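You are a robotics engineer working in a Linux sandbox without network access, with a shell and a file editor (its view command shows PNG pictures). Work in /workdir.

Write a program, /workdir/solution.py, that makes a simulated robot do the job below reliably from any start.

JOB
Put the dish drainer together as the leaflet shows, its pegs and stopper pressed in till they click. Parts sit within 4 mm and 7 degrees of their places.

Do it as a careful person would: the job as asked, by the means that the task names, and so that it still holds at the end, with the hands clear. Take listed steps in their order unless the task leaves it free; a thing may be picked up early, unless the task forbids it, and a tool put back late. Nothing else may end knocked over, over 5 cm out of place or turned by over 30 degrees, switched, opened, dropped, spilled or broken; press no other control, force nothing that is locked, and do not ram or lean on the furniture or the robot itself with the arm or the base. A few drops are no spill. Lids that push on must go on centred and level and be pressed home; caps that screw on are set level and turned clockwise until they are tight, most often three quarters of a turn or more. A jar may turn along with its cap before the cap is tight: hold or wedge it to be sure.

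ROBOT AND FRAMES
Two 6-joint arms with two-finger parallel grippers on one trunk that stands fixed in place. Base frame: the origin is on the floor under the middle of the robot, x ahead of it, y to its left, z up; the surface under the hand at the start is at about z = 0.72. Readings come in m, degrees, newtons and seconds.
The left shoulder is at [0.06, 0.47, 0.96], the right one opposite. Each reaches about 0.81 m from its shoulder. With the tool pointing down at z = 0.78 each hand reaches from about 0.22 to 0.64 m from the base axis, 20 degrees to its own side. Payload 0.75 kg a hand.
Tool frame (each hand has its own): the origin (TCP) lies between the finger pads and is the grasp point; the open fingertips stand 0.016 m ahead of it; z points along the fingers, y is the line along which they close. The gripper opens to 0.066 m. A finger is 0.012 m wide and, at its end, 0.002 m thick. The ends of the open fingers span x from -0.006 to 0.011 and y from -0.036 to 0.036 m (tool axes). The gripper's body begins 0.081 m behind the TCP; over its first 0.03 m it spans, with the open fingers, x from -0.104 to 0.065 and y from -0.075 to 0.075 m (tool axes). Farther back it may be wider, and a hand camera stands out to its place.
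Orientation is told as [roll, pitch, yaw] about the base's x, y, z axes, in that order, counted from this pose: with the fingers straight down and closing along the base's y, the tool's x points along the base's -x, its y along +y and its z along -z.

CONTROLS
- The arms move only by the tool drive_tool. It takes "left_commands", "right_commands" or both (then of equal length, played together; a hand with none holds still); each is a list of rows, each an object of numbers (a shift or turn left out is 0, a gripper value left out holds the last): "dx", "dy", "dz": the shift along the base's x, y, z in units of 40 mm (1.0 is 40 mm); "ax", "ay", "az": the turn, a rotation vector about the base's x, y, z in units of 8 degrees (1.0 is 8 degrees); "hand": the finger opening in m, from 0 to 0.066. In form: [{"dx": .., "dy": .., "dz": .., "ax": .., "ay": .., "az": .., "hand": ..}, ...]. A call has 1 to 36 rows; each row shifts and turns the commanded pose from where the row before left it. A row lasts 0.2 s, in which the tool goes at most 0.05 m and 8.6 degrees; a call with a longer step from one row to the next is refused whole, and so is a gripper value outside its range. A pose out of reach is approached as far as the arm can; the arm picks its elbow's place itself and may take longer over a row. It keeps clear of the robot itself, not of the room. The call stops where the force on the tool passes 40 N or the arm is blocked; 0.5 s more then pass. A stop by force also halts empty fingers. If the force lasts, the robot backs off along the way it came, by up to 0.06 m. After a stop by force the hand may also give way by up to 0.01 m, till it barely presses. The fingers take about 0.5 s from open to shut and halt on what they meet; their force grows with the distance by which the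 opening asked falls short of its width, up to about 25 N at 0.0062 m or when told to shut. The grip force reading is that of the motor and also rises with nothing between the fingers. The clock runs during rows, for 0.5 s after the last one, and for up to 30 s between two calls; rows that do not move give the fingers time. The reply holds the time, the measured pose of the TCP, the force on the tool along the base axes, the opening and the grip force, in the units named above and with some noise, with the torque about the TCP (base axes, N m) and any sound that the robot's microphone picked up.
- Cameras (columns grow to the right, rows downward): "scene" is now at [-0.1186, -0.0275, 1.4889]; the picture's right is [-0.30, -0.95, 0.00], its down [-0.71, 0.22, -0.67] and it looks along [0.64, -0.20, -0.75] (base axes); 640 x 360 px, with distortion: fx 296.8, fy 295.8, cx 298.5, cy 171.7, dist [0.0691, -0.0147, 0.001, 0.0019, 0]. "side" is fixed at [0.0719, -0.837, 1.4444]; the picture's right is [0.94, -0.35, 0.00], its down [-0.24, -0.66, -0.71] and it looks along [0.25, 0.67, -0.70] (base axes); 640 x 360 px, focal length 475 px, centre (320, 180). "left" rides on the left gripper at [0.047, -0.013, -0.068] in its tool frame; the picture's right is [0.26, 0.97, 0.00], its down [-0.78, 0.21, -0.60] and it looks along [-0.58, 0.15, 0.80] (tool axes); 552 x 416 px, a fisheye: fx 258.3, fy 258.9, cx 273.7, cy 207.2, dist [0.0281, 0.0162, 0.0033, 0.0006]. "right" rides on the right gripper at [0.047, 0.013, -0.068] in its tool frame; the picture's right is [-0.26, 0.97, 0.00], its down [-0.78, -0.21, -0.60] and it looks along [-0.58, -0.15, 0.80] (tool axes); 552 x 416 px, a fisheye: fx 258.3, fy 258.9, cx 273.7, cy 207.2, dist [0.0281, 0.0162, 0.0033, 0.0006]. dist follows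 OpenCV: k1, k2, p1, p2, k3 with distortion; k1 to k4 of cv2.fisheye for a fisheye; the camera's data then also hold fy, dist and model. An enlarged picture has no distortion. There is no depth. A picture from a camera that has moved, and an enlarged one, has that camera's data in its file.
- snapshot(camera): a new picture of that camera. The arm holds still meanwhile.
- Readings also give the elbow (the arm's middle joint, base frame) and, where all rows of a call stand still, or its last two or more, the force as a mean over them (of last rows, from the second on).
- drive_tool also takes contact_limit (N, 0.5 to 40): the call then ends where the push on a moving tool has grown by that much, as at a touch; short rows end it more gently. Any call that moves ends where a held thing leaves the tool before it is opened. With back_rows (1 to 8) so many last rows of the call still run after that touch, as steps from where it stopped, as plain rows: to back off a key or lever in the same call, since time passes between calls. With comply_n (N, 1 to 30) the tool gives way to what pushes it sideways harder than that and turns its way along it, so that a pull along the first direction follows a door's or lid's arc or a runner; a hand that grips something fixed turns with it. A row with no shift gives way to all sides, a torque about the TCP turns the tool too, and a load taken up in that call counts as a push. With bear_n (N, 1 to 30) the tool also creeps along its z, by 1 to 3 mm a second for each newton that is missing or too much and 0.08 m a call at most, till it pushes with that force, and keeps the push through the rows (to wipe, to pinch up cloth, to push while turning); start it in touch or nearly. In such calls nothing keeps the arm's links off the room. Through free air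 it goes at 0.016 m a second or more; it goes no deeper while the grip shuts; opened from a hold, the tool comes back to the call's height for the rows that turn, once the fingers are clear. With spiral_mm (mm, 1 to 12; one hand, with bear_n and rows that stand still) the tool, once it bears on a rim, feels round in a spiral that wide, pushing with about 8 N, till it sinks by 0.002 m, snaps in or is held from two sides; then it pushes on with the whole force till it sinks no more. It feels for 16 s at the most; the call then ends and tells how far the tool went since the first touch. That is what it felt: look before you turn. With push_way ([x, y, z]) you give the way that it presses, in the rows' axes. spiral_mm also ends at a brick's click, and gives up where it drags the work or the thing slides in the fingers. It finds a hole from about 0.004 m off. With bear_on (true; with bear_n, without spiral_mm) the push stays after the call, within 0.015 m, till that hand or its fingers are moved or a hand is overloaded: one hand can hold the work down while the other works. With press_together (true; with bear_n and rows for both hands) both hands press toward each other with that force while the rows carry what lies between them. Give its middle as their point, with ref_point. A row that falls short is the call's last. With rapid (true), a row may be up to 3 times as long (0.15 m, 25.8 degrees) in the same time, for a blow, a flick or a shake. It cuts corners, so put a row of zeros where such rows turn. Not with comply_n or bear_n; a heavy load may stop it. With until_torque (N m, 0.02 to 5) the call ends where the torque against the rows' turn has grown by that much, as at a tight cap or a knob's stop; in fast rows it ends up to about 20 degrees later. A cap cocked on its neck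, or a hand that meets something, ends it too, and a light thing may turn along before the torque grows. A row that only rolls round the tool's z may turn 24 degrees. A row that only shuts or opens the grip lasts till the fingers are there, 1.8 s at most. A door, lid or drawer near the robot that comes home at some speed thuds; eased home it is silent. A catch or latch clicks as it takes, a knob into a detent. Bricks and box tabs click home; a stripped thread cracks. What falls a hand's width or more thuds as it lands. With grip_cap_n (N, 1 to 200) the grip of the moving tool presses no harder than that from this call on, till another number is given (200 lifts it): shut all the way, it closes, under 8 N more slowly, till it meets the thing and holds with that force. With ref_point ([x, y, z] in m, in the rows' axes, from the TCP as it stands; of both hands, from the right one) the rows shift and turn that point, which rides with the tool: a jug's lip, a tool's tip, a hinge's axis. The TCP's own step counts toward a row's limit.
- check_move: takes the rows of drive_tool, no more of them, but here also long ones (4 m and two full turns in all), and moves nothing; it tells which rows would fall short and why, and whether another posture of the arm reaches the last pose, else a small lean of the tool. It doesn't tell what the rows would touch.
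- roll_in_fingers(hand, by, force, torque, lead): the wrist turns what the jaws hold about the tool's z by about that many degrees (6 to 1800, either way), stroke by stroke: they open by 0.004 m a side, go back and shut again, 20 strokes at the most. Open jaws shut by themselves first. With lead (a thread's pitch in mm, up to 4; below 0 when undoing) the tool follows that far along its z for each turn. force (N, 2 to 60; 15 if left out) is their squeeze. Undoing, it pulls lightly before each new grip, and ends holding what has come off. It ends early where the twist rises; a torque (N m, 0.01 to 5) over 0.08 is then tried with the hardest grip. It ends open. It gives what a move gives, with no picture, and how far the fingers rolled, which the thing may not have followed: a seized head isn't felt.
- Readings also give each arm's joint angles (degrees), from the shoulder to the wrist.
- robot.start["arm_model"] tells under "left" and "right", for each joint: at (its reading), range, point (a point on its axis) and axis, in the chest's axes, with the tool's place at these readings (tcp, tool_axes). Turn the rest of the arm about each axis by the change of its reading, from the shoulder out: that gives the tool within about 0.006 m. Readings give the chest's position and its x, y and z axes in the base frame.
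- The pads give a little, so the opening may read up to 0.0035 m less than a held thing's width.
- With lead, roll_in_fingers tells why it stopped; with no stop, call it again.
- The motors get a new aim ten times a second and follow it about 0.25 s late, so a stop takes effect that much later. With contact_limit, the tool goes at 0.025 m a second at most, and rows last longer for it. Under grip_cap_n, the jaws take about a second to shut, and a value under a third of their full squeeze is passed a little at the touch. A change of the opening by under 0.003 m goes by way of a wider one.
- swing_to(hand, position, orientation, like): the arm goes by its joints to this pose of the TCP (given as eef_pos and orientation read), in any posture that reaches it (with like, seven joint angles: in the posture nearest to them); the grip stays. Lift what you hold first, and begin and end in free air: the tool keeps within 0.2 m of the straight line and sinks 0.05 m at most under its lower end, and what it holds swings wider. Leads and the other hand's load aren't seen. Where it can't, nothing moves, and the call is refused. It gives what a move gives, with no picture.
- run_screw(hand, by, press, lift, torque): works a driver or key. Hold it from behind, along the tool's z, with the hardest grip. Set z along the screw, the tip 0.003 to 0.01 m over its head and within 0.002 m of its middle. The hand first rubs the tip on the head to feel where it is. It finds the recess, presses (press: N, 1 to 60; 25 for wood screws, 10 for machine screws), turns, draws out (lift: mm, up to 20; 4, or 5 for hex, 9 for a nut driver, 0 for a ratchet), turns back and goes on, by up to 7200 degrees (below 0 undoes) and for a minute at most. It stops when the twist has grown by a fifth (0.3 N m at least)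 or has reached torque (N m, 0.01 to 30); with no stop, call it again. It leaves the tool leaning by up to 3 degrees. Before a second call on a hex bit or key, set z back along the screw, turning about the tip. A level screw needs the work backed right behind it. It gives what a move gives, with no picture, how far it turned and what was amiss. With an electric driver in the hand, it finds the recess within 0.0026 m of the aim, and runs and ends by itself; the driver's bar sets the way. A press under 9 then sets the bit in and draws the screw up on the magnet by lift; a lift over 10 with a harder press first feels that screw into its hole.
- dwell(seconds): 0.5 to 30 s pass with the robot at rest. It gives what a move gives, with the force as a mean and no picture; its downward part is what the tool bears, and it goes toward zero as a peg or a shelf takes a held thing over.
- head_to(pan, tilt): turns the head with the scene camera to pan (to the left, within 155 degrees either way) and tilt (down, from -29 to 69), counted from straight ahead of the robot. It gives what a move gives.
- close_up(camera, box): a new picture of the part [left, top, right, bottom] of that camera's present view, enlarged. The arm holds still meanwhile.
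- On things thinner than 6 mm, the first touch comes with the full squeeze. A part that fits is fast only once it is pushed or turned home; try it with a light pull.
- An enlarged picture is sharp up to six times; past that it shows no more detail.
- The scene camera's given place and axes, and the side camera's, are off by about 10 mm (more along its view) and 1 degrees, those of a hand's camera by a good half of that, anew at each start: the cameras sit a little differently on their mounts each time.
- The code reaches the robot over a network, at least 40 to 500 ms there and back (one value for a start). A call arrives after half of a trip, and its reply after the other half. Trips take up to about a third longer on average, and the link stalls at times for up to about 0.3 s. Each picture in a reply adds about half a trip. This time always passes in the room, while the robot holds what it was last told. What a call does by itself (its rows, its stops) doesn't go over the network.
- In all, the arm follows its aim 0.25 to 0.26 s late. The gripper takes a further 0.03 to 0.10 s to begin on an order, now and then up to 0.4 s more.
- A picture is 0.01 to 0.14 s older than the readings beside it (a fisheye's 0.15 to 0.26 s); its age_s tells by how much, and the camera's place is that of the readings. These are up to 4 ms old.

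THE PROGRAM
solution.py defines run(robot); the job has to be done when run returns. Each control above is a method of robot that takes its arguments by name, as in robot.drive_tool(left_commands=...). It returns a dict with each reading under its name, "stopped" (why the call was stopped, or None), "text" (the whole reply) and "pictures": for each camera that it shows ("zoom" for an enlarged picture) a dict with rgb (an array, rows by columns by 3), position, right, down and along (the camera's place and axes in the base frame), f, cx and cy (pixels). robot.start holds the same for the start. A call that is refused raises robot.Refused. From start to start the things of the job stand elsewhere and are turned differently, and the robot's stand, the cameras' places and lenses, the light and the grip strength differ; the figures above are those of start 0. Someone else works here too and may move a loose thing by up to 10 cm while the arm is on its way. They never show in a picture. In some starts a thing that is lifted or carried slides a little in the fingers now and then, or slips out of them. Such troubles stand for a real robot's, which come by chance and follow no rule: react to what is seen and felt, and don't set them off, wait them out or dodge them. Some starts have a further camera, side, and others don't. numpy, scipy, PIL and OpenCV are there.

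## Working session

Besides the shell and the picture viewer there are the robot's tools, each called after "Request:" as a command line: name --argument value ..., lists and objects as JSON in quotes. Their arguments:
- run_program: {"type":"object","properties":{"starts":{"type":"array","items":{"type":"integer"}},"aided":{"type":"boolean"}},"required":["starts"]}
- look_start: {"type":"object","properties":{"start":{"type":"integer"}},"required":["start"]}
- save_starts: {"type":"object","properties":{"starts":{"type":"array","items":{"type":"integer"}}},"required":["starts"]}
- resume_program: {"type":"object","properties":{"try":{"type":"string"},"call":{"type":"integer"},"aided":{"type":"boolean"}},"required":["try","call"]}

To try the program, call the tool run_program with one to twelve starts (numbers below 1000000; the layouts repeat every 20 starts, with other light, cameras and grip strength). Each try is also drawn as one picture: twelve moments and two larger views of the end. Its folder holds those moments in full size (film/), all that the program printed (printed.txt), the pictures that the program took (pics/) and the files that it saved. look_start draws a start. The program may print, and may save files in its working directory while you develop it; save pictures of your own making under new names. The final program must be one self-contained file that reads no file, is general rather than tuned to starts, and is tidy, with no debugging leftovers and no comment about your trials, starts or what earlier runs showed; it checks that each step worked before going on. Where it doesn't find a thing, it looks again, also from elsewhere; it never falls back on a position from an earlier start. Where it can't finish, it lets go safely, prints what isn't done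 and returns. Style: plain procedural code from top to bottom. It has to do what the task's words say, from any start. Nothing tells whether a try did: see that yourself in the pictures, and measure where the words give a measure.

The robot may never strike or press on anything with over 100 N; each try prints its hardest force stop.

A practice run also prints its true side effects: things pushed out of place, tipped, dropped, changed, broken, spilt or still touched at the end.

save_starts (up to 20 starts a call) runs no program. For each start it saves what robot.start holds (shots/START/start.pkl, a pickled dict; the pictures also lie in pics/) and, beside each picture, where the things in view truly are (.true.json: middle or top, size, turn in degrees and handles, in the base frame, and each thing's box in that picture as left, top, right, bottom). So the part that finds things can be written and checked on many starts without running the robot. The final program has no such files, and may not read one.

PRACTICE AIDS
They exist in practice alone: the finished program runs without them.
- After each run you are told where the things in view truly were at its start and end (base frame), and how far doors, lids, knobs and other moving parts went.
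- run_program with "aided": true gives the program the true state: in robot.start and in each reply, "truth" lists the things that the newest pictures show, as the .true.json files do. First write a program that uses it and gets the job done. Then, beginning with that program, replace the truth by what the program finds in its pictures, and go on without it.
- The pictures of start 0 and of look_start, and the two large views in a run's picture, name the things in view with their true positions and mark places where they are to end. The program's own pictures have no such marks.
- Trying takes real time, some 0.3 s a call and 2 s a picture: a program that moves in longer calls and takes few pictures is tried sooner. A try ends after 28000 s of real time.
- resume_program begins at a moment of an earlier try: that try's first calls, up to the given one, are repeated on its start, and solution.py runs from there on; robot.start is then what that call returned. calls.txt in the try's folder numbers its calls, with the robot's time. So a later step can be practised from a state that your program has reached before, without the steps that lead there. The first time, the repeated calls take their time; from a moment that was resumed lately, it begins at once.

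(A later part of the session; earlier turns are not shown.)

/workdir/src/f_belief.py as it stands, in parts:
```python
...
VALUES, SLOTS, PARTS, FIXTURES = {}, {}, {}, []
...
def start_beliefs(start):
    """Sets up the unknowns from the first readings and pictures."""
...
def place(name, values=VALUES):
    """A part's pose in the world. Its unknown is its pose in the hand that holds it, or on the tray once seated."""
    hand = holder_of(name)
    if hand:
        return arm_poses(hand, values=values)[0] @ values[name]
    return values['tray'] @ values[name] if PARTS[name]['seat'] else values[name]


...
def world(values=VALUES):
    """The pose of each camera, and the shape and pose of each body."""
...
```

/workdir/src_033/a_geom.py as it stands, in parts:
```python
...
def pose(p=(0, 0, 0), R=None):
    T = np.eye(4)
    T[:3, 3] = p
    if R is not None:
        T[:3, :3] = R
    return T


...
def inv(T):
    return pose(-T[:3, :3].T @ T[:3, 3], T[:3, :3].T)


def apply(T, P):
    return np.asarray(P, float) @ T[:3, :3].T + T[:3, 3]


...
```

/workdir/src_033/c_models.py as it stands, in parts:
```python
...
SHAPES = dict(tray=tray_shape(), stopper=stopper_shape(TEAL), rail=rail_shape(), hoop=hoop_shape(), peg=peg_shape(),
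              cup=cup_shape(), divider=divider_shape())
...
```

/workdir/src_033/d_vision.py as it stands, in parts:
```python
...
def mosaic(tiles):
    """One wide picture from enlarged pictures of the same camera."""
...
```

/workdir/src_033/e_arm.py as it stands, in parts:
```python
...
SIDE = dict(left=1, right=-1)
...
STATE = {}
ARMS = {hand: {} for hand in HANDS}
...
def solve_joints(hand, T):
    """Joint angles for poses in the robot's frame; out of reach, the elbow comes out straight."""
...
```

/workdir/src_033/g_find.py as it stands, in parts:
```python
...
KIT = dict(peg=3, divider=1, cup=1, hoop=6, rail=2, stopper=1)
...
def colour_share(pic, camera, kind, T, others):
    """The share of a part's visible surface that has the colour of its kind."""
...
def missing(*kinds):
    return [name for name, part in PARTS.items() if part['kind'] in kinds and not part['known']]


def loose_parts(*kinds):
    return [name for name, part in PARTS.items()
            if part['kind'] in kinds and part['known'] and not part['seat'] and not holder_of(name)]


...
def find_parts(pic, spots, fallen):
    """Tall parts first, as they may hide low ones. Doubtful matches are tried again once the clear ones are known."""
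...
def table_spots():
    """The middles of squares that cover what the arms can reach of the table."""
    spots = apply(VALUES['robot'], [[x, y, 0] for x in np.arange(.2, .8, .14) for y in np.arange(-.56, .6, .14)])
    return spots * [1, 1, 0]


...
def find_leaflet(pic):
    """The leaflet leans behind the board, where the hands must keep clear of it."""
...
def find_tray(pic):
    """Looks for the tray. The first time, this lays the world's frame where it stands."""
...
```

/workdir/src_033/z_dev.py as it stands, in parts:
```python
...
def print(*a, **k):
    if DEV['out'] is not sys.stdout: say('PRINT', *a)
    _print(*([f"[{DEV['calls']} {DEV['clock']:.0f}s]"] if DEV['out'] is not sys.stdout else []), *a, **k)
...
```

```bash
cd /workdir && cat > rs.py <<'EOF'
"""replay first survey offline"""
import sys, json, glob, pickle, importlib, os
import numpy as np
from PIL import Image
np.set_printoptions(precision=2, suppress=True, linewidth=200)
def load(f): return dict(json.load(open(f[:-4] + '.json')), rgb=np.array(Image.open(f).convert('RGB')))
def setup(run, start, mod):
    S = importlib.import_module(mod)
    st = pickle.load(open(f'shots/{start}/start.pkl', 'rb'))
    files = sorted(glob.glob(f'{run}/pics/*.png'), key=lambda f: int(os.path.basename(f).split('_')[0]))
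    files = [f for f in files if not os.path.basename(f).startswith('000')]
    class R: pass
    R.start = st
    for d in (S.VALUES, S.SLOTS, S.PARTS, S.FIXTURES, S.STATE): d.clear()
    S.STATE.update(robot=R, framed=False, surveyed=False, searches=0, snapped=False)
    S.PARTS.update({n: dict(kind=n.split()[0], known=False, seat=None) for n in ['tray'] + [f'{k} {i+1}' for k, c in S.KIT.items() for i in range(c)]})
    S.start_beliefs(st)
    for h in S.HANDS: S.ARMS[h]['q'] = S.solve_joints(h, S.pose([.33, .6 * S.SIDE[h], 1.05], S.DOWN))
    pic = dict(S.mosaic([load(f) for f in files[:12]]), camera='scene')
    S.find_tray(pic); S.find_leaflet(pic)
    return S, pic, files
if __name__ == '__main__':
    S, pic, files = setup(sys.argv[1], sys.argv[2], sys.argv[3])
    Image.fromarray(pic['rgb']).save('/tmp/sv.png')
    print(pic['rgb'].shape, 'white', S.STATE['white'], len(files))
    tp = S.tried_pose
    def tried(pic, kind, T):
        m, U = tp(pic, kind, T)
        if kind == 'rail':
            cams, b = S.world(); c = S.colour_share(pic, cams['scene'], kind, U, list(b.values()))
            B = S.inv(S.VALUES['robot']) @ U
            if m or N[0] < 25: print(kind, round(m, 2), 'colour', round(c, 2), S.apply(B, S.SHAPES[kind]['middle']) * 1000, round(np.degrees(np.arctan2(B[1, 1], B[0, 1]))))
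            N[0] += 1
        return m, U
    N = [0]; S.tried_pose = tried
    S.find_parts(pic, S.table_spots(), False)
    print('missing', S.missing(*S.KIT))
    for n in S.loose_parts('rail'): print(n, (S.inv(S.VALUES['robot']) @ S.place(n))[:3, 3])
EOF
python3 rs.py runs/037_start1009 1009 final_035; awk '{print $1,$2,$4}' runs/037_start1009/calls.txt | awk '{if($3!=p){printf "%s %s %s | ", $1,$2,$3}; p=$3}' | cut -c1-3500; echo; ls runs/037_start1009/pics/*.png | xargs -n1 basename | sort -n | tr '\n' ' ' | cut -c1-2500
```

```text
(1023, 2192, 3) white 0.07356801 326
rail 0.92 colour 1.0 [324.22 161.04 749.81] -114
rail 0.61 colour 1.0 [280.85 -86.61 747.94] -102
rail 0.42 colour 1.0 [ 271.76 -118.74  749.32] -99
rail 0.47 colour 1.0 [278.82 -85.8  749.49] -99
rail 0.45 colour 1.0 [286.6  -53.16 748.28] -100
rail 0 colour 1.0 [340.13 189.19 749.53] -115
rail 0 colour 1.0 [311.63 126.41 749.53] -115
rail 0 colour 1.0 [311.63 126.41 749.53] -109
rail 0.41 colour 1.0 [ 275.7  -120.08  741.43] -100
rail 0.44 colour 1.0 [282.43 -86.99 742.21] -100
rail 0.35 colour 0.99 [ 264.54 -151.73  749.34] -100
rail 0.39 colour 1.0 [293.61 -20.5  748.33] -101
rail 0 colour 1.0 [297.41  98.52 749.53] -115
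rail 0 colour 1.0 [353.3  224.08 749.52] -115
rail 0 colour 1.0 [333.13 189.24 749.52] -109
rail 0 colour 1.0 [340.13 189.19 749.53] -121
rail 0.47 colour 1.0 [286.09 -53.11 749.07] -100
rail 0 colour 1.0 [297.41  98.52 749.53] -109
rail 0 colour 1.0 [304.69 133.47 749.53] -121
rail 0 colour 0.98 [290.41  98.58 749.53] -121
rail 0 colour 1.0 [346.3  224.14 749.52] -109
rail 0.35 colour 0.99 [ 269.12 -152.68  740.63] -98
rail 0.38 colour 1.0 [293.24 -20.08 749.05] -101
rail 0.32 colour 0.98 [ 263.77 -153.21  750.25] -103
rail 0.77 colour 1.0 [ 276.99 -121.51  749.66] -106
rail 0.97 colour 1.0 [285.76 -87.89 748.97] -104
missing []
rail 1 [0.32 0.16 0.74]
rail 2 [ 0.29 -0.09  0.74]
1 2.1 swing_to | 3 5.8 head_to | 4 6.1 close_up | 16 30.0 drive_tool | 17 30.9 swing_to | 18 31.2 snapshot | 19 34.8 drive_tool | 20 35.7 swing_to | 21 36.0 snapshot | 22 40.6 drive_tool | 23 41.6 swing_to | 24 41.8 snapshot | 25 47.5 drive_tool | 26 48.5 swing_to | 27 53.9 drive_tool | 28 54.9 swing_to | 29 55.1 snapshot | 30 58.8 drive_tool | 31 59.7 swing_to | 32 59.9 snapshot | 33 64.8 drive_tool | 34 65.7 swing_to | 35 65.9 snapshot | 36 72.1 drive_tool | 37 73.0 swing_to | 38 73.2 close_up | 53 90.3 drive_tool | 54 91.3 swing_to | 55 91.5 close_up | 57 94.5 drive_tool | 58 94.7 snapshot | 59 98.8 drive_tool | 60 99.1 snapshot | 61 100.8 drive_tool | 63 104.0 snapshot | 64 111.7 drive_tool | 65 112.7 swing_to | 66 120.5 drive_tool | 67 121.5 swing_to | 68 121.7 close_up | 71 126.8 drive_tool | 72 127.1 close_up | 75 133.1 drive_tool | 80 141.3 close_up | 83 159.5 drive_tool | 85 168.0 swing_to | 86 168.2 snapshot | 87 168.6 close_up | 88 172.3 drive_tool | 89 172.5 snapshot | 90 176.6 drive_tool | 91 176.9 snapshot | 92 178.6 drive_tool | 94 182.2 snapshot | 95 192.8 drive_tool | 96 193.7 swing_to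 | 97 198.1 drive_tool | 98 199.1 swing_to | 99 199.3 snapshot | 100 199.6 close_up | 101 205.1 drive_tool | 102 206.1 swing_to | 103 206.4 snapshot | 105 209.3 drive_tool | 106 209.5 snapshot | 107 214.1 drive_tool | 108 214.3 snapshot | 109 216.0 drive_tool | 112 220.9 snapshot | 113 229.4 drive_tool | 115 233.3 swing_to | 116 237.9 drive_tool | 117 238.9 swing_to | 118 239.1 snapshot | 119 239.4 close_up | 121 244.8 drive_tool | 122 245.0 snapshot | 123 245.3 close_up | 125 251.2 drive_tool | 129 256.9 snapshot | 130 257.2 close_up | 132 260.0 drive_tool | 134 263.5 snapshot | 135 263.9 close_up | 139 272.1 drive_tool | 140 273.1 swing_to | 141 281.1 drive_tool | 142 282.1 swing_to | 143 282.3 close_up | 155 300.2 drive_tool | 156 301.1 swing_to | 157 301.4 close_up | 159 315.7 drive_tool | 161 324.0 swing_to | 162 324.2 close_up | 163 331.5 drive_tool | 164 332.4 swing_to | 165 332.7 close_up | 166 342.0 drive_tool | 167 343.0 swing_to | 168 343.2 close_up | 181 358.7 drive_tool | 185 366.2 close_up | 198 393.9 drive_tool | 199 394.8 swing_to | 200 395.1 snapshot | 201 395.5 close_up | 202 399.0 drive_tool | 203 399.2 snapshot | 204 403.7 drive_tool | 205 403.9 snapshot | 206 405.6 drive_tool | 208 409.3 snapshot | 209 417.6 drive_tool | 210 418.5 swing_to | 211 418.7 snapshot | 212 419.1 close_up | 213 427.8 drive_tool | 215 430.5 swing_to | 216 430.7 snapshot | 218 433.4 drive_tool | 219 433.7 snapshot | 220 437.9 drive_tool | 221 438.1 snapshot | 222 439.9 drive_tool | 225 444.9 snapshot | 226 449.6 drive_tool | 227 450.5 swing_to | 228 458.8 drive_tool | 230 467.0 swing_to | 231 467.3 snapshot | 232 467.6 close_up | 234 472.5 drive_tool | 235 472.7 snapshot | 236 473.0 close_up | 238 478.6 drive_tool | 242 484.1 snapshot | 243 484.5 close_up | 245 486.8 drive_tool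 | 247 490.2 snapshot | 248 490.5 close_up | 251 495.6 drive_tool | 252 496.6 swing_to | 253 496.8 close_up | 255 499.8 drive_tool | 256 500.1 snapshot | 257 504.2 drive_tool | 258 504.4 snapshot | 259 506.1 drive_tool | 261 509.5 snapshot | 262 517.9 drive_tool | 264 526.5 swing_to | 265 533.5 drive_tool | 266 534.4 swing_to | 267 534.6 snapshot | 268 535.0 close_up | 270 541.3 drive_tool | 271 541.6 snapshot | 272 541.9 close_up | 274 549.2 drive_tool | 276 553.3 snapshot | 277 553.7 close_up | 279 561.2 drive_tool | 281 565.4 snapshot | 282 565.7 close_up | 284 572.3 dr

000_left.png 000_right.png 000_scene.png 000_side.png 005_zoom.png 006_zoom.png 007_zoom.png 008_zoom.png 009_zoom.png 010_zoom.png 011_zoom.png 012_zoom.png 013_zoom.png 014_zoom.png 015_zoom.png 016_zoom.png 020_left.png 024_left.png 028_left.png 035_right.png 039_right.png 043_right.png 047_zoom.png 048_zoom.png 049_zoom.png 050_zoom.png 051_zoom.png 052_zoom.png 053_zoom.png 054_zoom.png 055_zoom.png 056_zoom.png 057_zoom.png 058_zoom.png 060_zoom.png 061_zoom.png 062_zoom.png 066_zoom.png 067_zoom.png 069_right.png 072_right.png 075_right.png 082_zoom.png 083_zoom.png 084_zoom.png 087_zoom.png 088_zoom.png 089_zoom.png 096_zoom.png 097_zoom.png 098_zoom.png 104_left.png 105_zoom.png 107_left.png 109_left.png 113_left.png 119_left.png 120_zoom.png 124_right.png 125_left.png 127_right.png 129_right.png 134_right.png 141_right.png 142_zoom.png 143_zoom.png 146_right.png 147_zoom.png 148_zoom.png 153_right.png 154_zoom.png 155_zoom.png 159_right.png 160_zoom.png 161_zoom.png 162_zoom.png 163_zoom.png 169_zoom.png 170_zoom.png 171_zoom.png 172_zoom.png 173_zoom.png 174_zoom.png 175_zoom.png 176_zoom.png 177_zoom.png 178_zoom.png 179_zoom.png 180_zoom.png 184_zoom.png 185_zoom.png 190_zoom.png 193_zoom.png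 197_zoom.png 198_zoom.png 199_zoom.png 200_zoom.png 201_zoom.png 202_zoom.png 203_zoom.png 204_zoom.png 205_zoom.png 206_zoom.png 207_zoom.png 208_zoom.png 209_zoom.png 215_zoom.png 216_zoom.png 217_zoom.png 218_zoom.png 219_zoom.png 220_zoom.png 221_zoom.png 222_zoom.png 223_zoom.png 224_zoom.png 225_zoom.png 226_zoom.png 227_zoom.png 231_left.png 232_zoom.png 234_left.png 236_left.png 239_left.png 243_left.png 244_zoom.png 248_right.png 249_left.png 251_right.png 253_right.png 258_right.png 265_right.png 266_zoom.png 267_zoom.png 269_right.png 270_zoom.png 271_zoom.png 276_right.png 277_zoom.png 278_zoom.png 281_right.png 282_zoom.png 283_zoom.png 285_zoom.png 288_zoom.png 289_zoom.png 291_left.png 293_left.png 296_left.png 303_left.png 304_zoom.png 305_zoom.png 307_left.png 308_zoom.png 309_zoom.png 313_left.png 314_zoom.png 315_zoom.png 318_left.png 319_zoom.png 320_zoom.png 323_left.png 324_zoom.png 325_zoom.png 329_left.png 330_zoom.png 331_zoom.png 337_left.png 338_zoom.png 342_right.png 343_left.png 345_right.png 347_right.png 349_right.png 353_right.png 358_right.png 359_zoom.png 363_zoom.png 364_right.png 366_left.png 368_left.png 370_left.png 374_left.png 379_zoom.png 380_zoom.png 382_zoom.png 384_zoom.png 385_zoom.png 386_zoom.png 389_left.png
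```

View /tmp/sv.png

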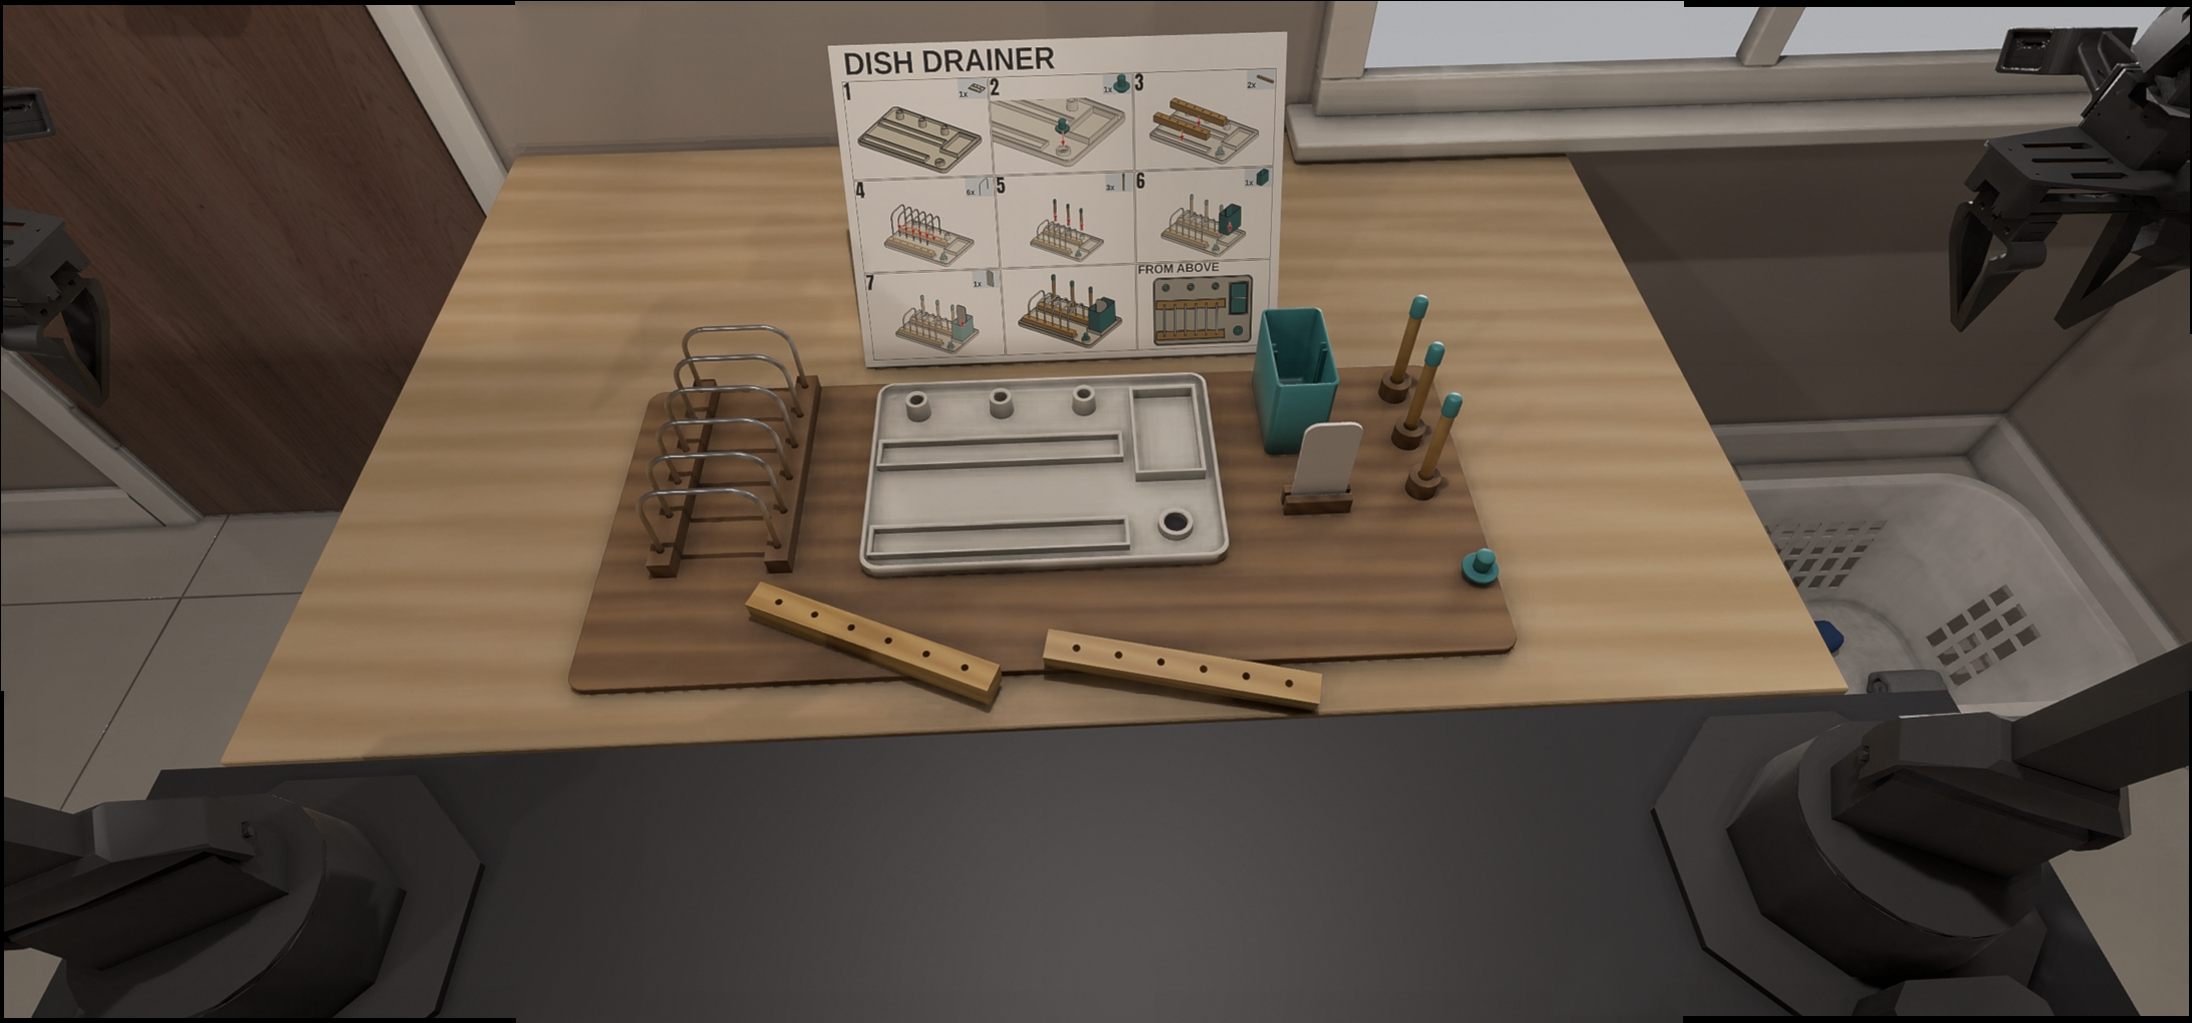

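```bash
cd /workdir && cp -r src src_035 && grep -n "^RNG" solution.py && cat src/*.py > solution.py && python3 - <<'EOF'
import pickle
st = pickle.load(open('/workdir/shots/1009/start.pkl','rb'))
p = [round(float(v),4) for v in st['left_eef_pos']]
open('/workdir/solution.py','a').write(f'''
_run2 = run
def run(robot):
    if np.allclose(robot.start['left_eef_pos'], {p}, atol=.002): DEV['cap'] = 500
    _run2(robot)
''')
EOF
tail -5 solution.py
```

```text
17:RNG = np.random.default_rng(1)

_run2 = run
def run(robot):
    if np.allclose(robot.start['left_eef_pos'], [0.3502, 0.2299, 1.0289], atol=.002): DEV['cap'] = 500
    _run2(robot)
```

Request:
run_program --starts '[1009,1016]'

```text
start 1009: the program ran to its end; ended at 502 s after 288 calls; force stops 0; side effects: none; picture: runs/039_start1009/film.png
truly, at the start (base frame, m): bamboo rail middle [0.306, 0.162, 0.742], turned -114.0 degrees; bamboo rail middle [0.269, -0.087, 0.74], turned -102.0 degrees; plate hoop middle [0.402, 0.3, 0.779], turned -90.0 degrees; plate hoop middle [0.44, 0.3, 0.779], turned -90.0 degrees; plate hoop middle [0.478, 0.3, 0.779], turned -90.0 degrees; plate hoop middle [0.516, 0.3, 0.779], turned -90.0 degrees; plate hoop middle [0.554, 0.3, 0.779], turned -90.0 degrees; plate hoop middle [0.592, 0.3, 0.779], turned -90.0 degrees; cutlery cup middle [0.545, -0.215, 0.777], turned -90.0 degrees; cup divider middle [0.435, -0.225, 0.786], turned -90.0 degrees; glass peg middle [0.57, -0.325, 0.792], turned -90.0 degrees; glass peg middle [0.51, -0.325, 0.792], turned -90.0 degrees; glass peg middle [0.45, -0.325, 0.792], turned -90.0 degrees; drain stopper middle [0.355, -0.353, 0.744], turned -158.0 degrees; drainer base middle [0.485, 0.02, 0.742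], turned -90.0 degrees; oak work board middle [0.445, 0.02, 0.735], turned -90.0 degrees
truly, at the end (base frame, m): bamboo rail middle [0.407, 0.06, 0.747], turned -90.0 degrees; bamboo rail middle [0.507, 0.06, 0.747], turned -90.0 degrees; plate hoop middle [0.457, 0.009, 0.784], turned 0.0 degrees; plate hoop middle [0.457, 0.042, 0.784], turned 0.0 degrees; plate hoop middle [0.457, -0.026, 0.784], turned 0.0 degrees; plate hoop middle [0.458, 0.077, 0.784], turned 0.0 degrees; plate hoop middle [0.554, 0.3, 0.779], turned -90.0 degrees; plate hoop middle [0.592, 0.3, 0.779], turned -90.0 degrees; cutlery cup middle [0.545, -0.215, 0.777], turned -90.0 degrees; cup divider middle [0.435, -0.225, 0.786], turned -90.0 degrees; glass peg middle [0.57, -0.325, 0.792], turned -90.0 degrees; glass peg middle [0.51, -0.325, 0.792], turned -90.0 degrees; glass peg middle [0.45, -0.325, 0.792], turned -90.0 degrees; drain stopper middle [0.415, -0.096, 0.751], turned -98.0 degrees; drainer base middle [0.485, 0.02, 0.742], turned -90.0 degrees; oak work board middle [0.445, 0.02, 0.735], turned -90.0 degrees
[288 502s] hand), goal, step))
    ~~~~~~^^^^^^^^^^^^^^^^^^^^^^^^^^^^^^^^^^^^^^^^^^^^^^^^^^^^^^^^
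  File "solution.py", line 2558, in follow
    q0 = ARMS[hand]['q']; out = _follow(hand, path, *a, **k)
                                ~~~~~~~^^^^^^^^^^^^^^^^^^^^^
  File "solution.py", line 793, in follow
    send(hand, aims + aims[-1:] * 3 + [path[-1] + lead(hand, path[-1], 0)], opening)
    ~~~~^^^^^^^^^^^^^^^^^^^^^^^^^^^^^^^^^^^^^^^^^^^^^^^^^^^^^^^^^^^^^^^^^^^^^^^^^^^^
  File "solution.py", line 781, in send
    reply = take_readings(STATE['robot'].drive_tool(**{hand + '_commands': rows[i:i + 36]}))
                          ~~~~~~~~~~~~~~~~~~~~~~~~~^^^^^^^^^^^^^^^^^^^^^^^^^^^^^^^^^^^^^^^^
  File "solution.py", line 2516, in f
    if DEV['clock'] > DEV.get('cap', 2300): raise RuntimeError('time cap')
                                            ^^^^^^^^^^^^^^^^^^^^^^^^^^^^^^
RuntimeError: time cap

[288 502s] cpu 35

start 1016: the program ran to its end; ended at 1217 s after 568 calls; force stops 0; side effects: none; picture: runs/039_start1016/film.png
truly, at the start (base frame, m): bamboo rail middle [0.244, 0.279, 0.742], turned 91.0 degrees; bamboo rail middle [0.27, -0.065, 0.742], turned -92.0 degrees; plate hoop middle [0.352, 0.35, 0.779], turned -90.0 degrees; plate hoop middle [0.39, 0.35, 0.779], turned -90.0 degrees; plate hoop middle [0.428, 0.35, 0.779], turned -90.0 degrees; plate hoop middle [0.466, 0.35, 0.779], turned -90.0 degrees; plate hoop middle [0.504, 0.35, 0.779], turned -90.0 degrees; plate hoop middle [0.542, 0.35, 0.779], turned -90.0 degrees; cutlery cup middle [0.421, -0.369, 0.772], turned -65.0 degrees; cup divider middle [0.385, -0.175, 0.786], turned -90.0 degrees; glass peg middle [0.52, -0.275, 0.792], turned -90.0 degrees; glass peg middle [0.46, -0.275, 0.792], turned -90.0 degrees; glass peg middle [0.4, -0.275, 0.792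], turned -90.0 degrees; drain stopper middle [0.29, -0.333, 0.737], turned 95.0 degrees; oak work board middle [0.395, 0.07, 0.735], turned -90.0 degrees; drainer base middle [0.435, 0.07, 0.742], turned -90.0 degrees
truly, at the end (base frame, m): bamboo rail middle [0.457, 0.11, 0.747], turned 90.0 degrees; bamboo rail middle [0.357, 0.11, 0.747], turned -90.0 degrees; plate hoop middle [0.408, 0.025, 0.784], turned -1.0 degrees; plate hoop middle [0.407, 0.061, 0.784], turned 0.0 degrees; plate hoop middle [0.408, 0.093, 0.784], turned -1.0 degrees; plate hoop middle [0.407, 0.127, 0.784], turned -1.0 degrees; plate hoop middle [0.407, 0.162, 0.784], turned -1.0 degrees; plate hoop middle [0.407, 0.195, 0.784], turned 0.0 degrees; cutlery cup middle [0.472, -0.045, 0.782], turned -90.0 degrees; cup divider middle [0.473, -0.045, 0.795], turned -90.0 degrees; glass peg middle [0.513, 0.11, 0.797], turned -106.0 degrees; glass peg middle [0.513, 0.19, 0.797], turned 160.0 degrees; glass peg middle [0.514, 0.03, 0.797], turned -123.0 degrees; drain stopper middle [0.366, -0.046, 0.751], turned -136.0 degrees
[568 1210s] The dish drainer is put together.
[568 1210s] cpu 64
```

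```bash
cd /workdir && cp final_035.py solution.py; grep -vE "peck|PECK|push|fingers|held" runs/039_start1009/out.txt | cut -c1-170 | head -60; python3 - <<'EOF'
from PIL import Image
ns=['047_zoom','048_zoom','049_zoom','050_zoom','162_zoom','163_zoom','184_zoom','185_zoom','190_zoom','193_zoom','197_zoom','215_zoom']
im=Image.new('RGB',(1600,900))
for i,n in enumerate(ns):
    a=Image.open(f'/workdir/runs/037_start1009/pics/{n}.png').convert('RGB'); a.thumbnail((400,300)); im.paste(a,(i%4*400,i//4*300))
im.save('/tmp/m.png')
EOF
```

```text
[1 2s] SWING moved left [-15.91 370.41  18.13  -0.76  -0.09  -0.17]
[2 4s] SWING moved right [ -59.5  -462.29   77.4     0.53   -0.09    0.03]
[15 6s] survey 1
[15 6s] L1 s:tray=348/350 odd 0.7   0.1s
[15 6s] surveyed; missing []
[18 28s] L2 l:leftfinger1=123/123 l:leftfinger-1=122/123 odd 1.9 l0.0mm/0.00  0.1s
[18 28s] L3 l:tray=331/350 odd 2.1 l20.5mm/6.17  0.1s
[21 33s] L4 l:leftfinger1=120/123 l:leftfinger-1=119/123 odd 1.1 l0.3mm/0.19  0.1s
[21 33s] L5 l:tray=348/350 odd 0.8 l1.9mm/0.35  0.1s
[24 39s] L6 l:leftfinger1=122/123 l:leftfinger-1=110/110 odd 2.0 l0.4mm/0.37  0.1s
[24 39s] L7 l:tray=312/350 odd 0.5 l1.1mm/0.43  0.1s
[29 52s] L8 r:rightfinger1=121/123 r:rightfinger-1=107/123 odd 0.9 r0.0mm/0.00  0.1s
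[29 52s] L9 r:tray=327/350 odd 2.2 r14.9mm/3.19  0.1s
[32 56s] L10 r:rightfinger1=118/123 r:rightfinger-1=118/123 odd 1.3 r0.3mm/0.11  0.1s
[32 56s] L11 r:tray=345/350 odd 0.9 r2.0mm/0.63  0.1s
[35 62s] L12 r:rightfinger1=101/123 r:rightfinger-1=123/123 odd 1.0 r0.4mm/0.13  0.1s
[35 62s] L13 r:tray=306/350 odd 1.1 r1.7mm/0.79  0.1s
[37 69s] ===== ('stopper', 0)
[38 69s] L14 s:cup1=246/350 odd 0.3   0.1s
[39 69s] L15 s:rail1=289/350 odd 1.3   0.0s
[40 69s] L16 s:rail2=264/350 odd 1.2   0.1s
[40 69s] L17 s:rail2=347/350 odd 0.9   0.0s
[41 69s] L18 s:stopper1=89/107 odd 0.6   0.0s
[41 69s] PICK right stopper 1 [ 0.  0. 19.] z [-0.03  0.05 -1.  ] at [-129.31 -372.88   -0.01] axis [ 0.03 -0.05  1.  ]
[45 78s] L19 r:stopper1=100/106 s:peg1=34/38 s:stopper1=83/109 odd 1.0 r3.6mm/0.48  0.1s
[47 81s] L20 r:stopper1=78/94 odd 1.2 r1.0mm/0.11  0.1s
[49 85s] L21 r:stopper1=57/71 odd 0.8 r0.5mm/0.07  0.1s
[52 90s] L22 r:stopper1=60/63 odd 0.8 r0.3mm/0.04  0.1s
[52 90s] ===== ('stopper', 0)
[52 90s] INSERT right stopper 1 z [-0.03 -0.01 -1.  ] q [47. 48. 73.  1. 58.  1.]
[59 108s] L23 r:tray=46/67 r:stopper1=61/63 s:tray=340/350 s:stopper1=60/62 l:tray=128/194 l:stopper1=98/106 odd 2.3 l5.2mm/0.95 r3.1mm/0.63  0.3s
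[59 108s] slant [0.25 0.21 1.  ]
[63 113s] L24 r:tray=34/50 r:stopper1=61/63 s:tray=331/350 s:stopper1=55/57 l:tray=120/190 l:stopper1=95/111 odd 1.1 l0.6mm/0.08 r0.3mm/0.06  0.3s
[66 123s] drive_tool HEARD snap STOPPED None
[69 129s] SEATED stopper 1 [0. 0. 0.] tilt [0. 0.] tray [0. 0.] 0.0
[69 129s] ===== ('rail', 0)
[70 129s] L25 s:cup1=29/33 odd 0.2   0.1s
[71 129s] L26 s:rail1=290/350 odd 0.6   0.1s
[72 129s] L27 s:rail2=347/350 odd 0.3   0.1s
[72 129s] PICK left rail 1 [ 0.   0.  12.5] z [-0.09  0.02 -1.  ] at [-184.34  141.14    4.52] axis [ 0.09 -0.02  1.  ]
[77 147s] L28 l:rail2=284/350 l:rail1=169/286 s:rail2=83/88 s:hoop1=53/60 s:rail1=171/293 odd 5.6 l7.0mm/0.27  0.4s
[79 151s] L29 l:rail1=159/285 odd 1.0 l0.2mm/0.20  0.1s
[81 156s] L30 l:rail1=164/283 odd 0.8 l0.4mm/0.12  0.1s
[84 160s] L31 l:rail1=190/198 odd 0.8 l0.4mm/0.05  0.1s
[84 160s] ===== ('rail', 0)
[84 160s] INSERT left rail 1 z [-0.01  0.   -1.  ] q [-48.  52.  65.  -4.  64.  39.]
[92 179s] L32 l:tray=183/232 l:rail1=186/208 s:tray=260/350 s:rail1=259/266 r:tray=185/350 r:rail1=253/269 odd 2.5 l2.4mm/0.37 r4.6mm/0.41  0.4s
[92 179s] slant [ 0.14 -0.29  1.  ]
[96 184s] L33 l:tray=198/220 l:rail1=167/203 s:tray=219/350 s:rail1=251/267 r:tray=131/341 r:rail1=238/268 odd 1.5 l0.3mm/0.06 r0.3mm/0.10  0.3s
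[103 196s] L34 l:tray=128/208 l:rail1=128/167 s:tray=176/323 s:rail1=149/152 r:tray=122/336 r:rail1=119/138 odd 1.5 l0.1mm/0.03 r0.3mm/0.12  0.6s
[108 202s] L35 l:tray=231/346 l:rail1=161/192 s:tray=245/350 s:rail1=226/234 r:tray=133/350 r:rail1=187/206 odd 1.5 l0.2mm/0.08 r0.3mm/0.11  0.3s
[108 202s] SEATED rail 1 [-0.1  0.4 -0.3 -0.5  0.4 -0.2] tilt [-0.6  0. ] tray [0.2 0. ] 0.1
[108 202s] ===== ('rail', 1)
[109 202s] L36 s:cup1=205/350 odd 0.5   0.1s
[110 202s] L37 s:rail2=345/350 odd 0.4   0.1s
[110 202s] PICK left rail 2 [ 0.   30.   13.21] z [ 0.04 -0.14 -0.99] at [-213.32 -107.68   -1.54] axis [-0.24  0.    0.97]
[114 210s] L38 l:rail2=311/320 s:rail2=197/208 odd 0.7 l1.2mm/0.12  0.1s
[116 213s] L39 l:rail2=313/317 odd 0.4 l0.3mm/0.04  0.1s
[118 218s] L40 l:rail2=293/315 odd 0.6 l0.5mm/0.09  0.1s
[121 223s] L41 l:rail2=210/223 odd 1.0 l0.1mm/0.01  0.1s
```

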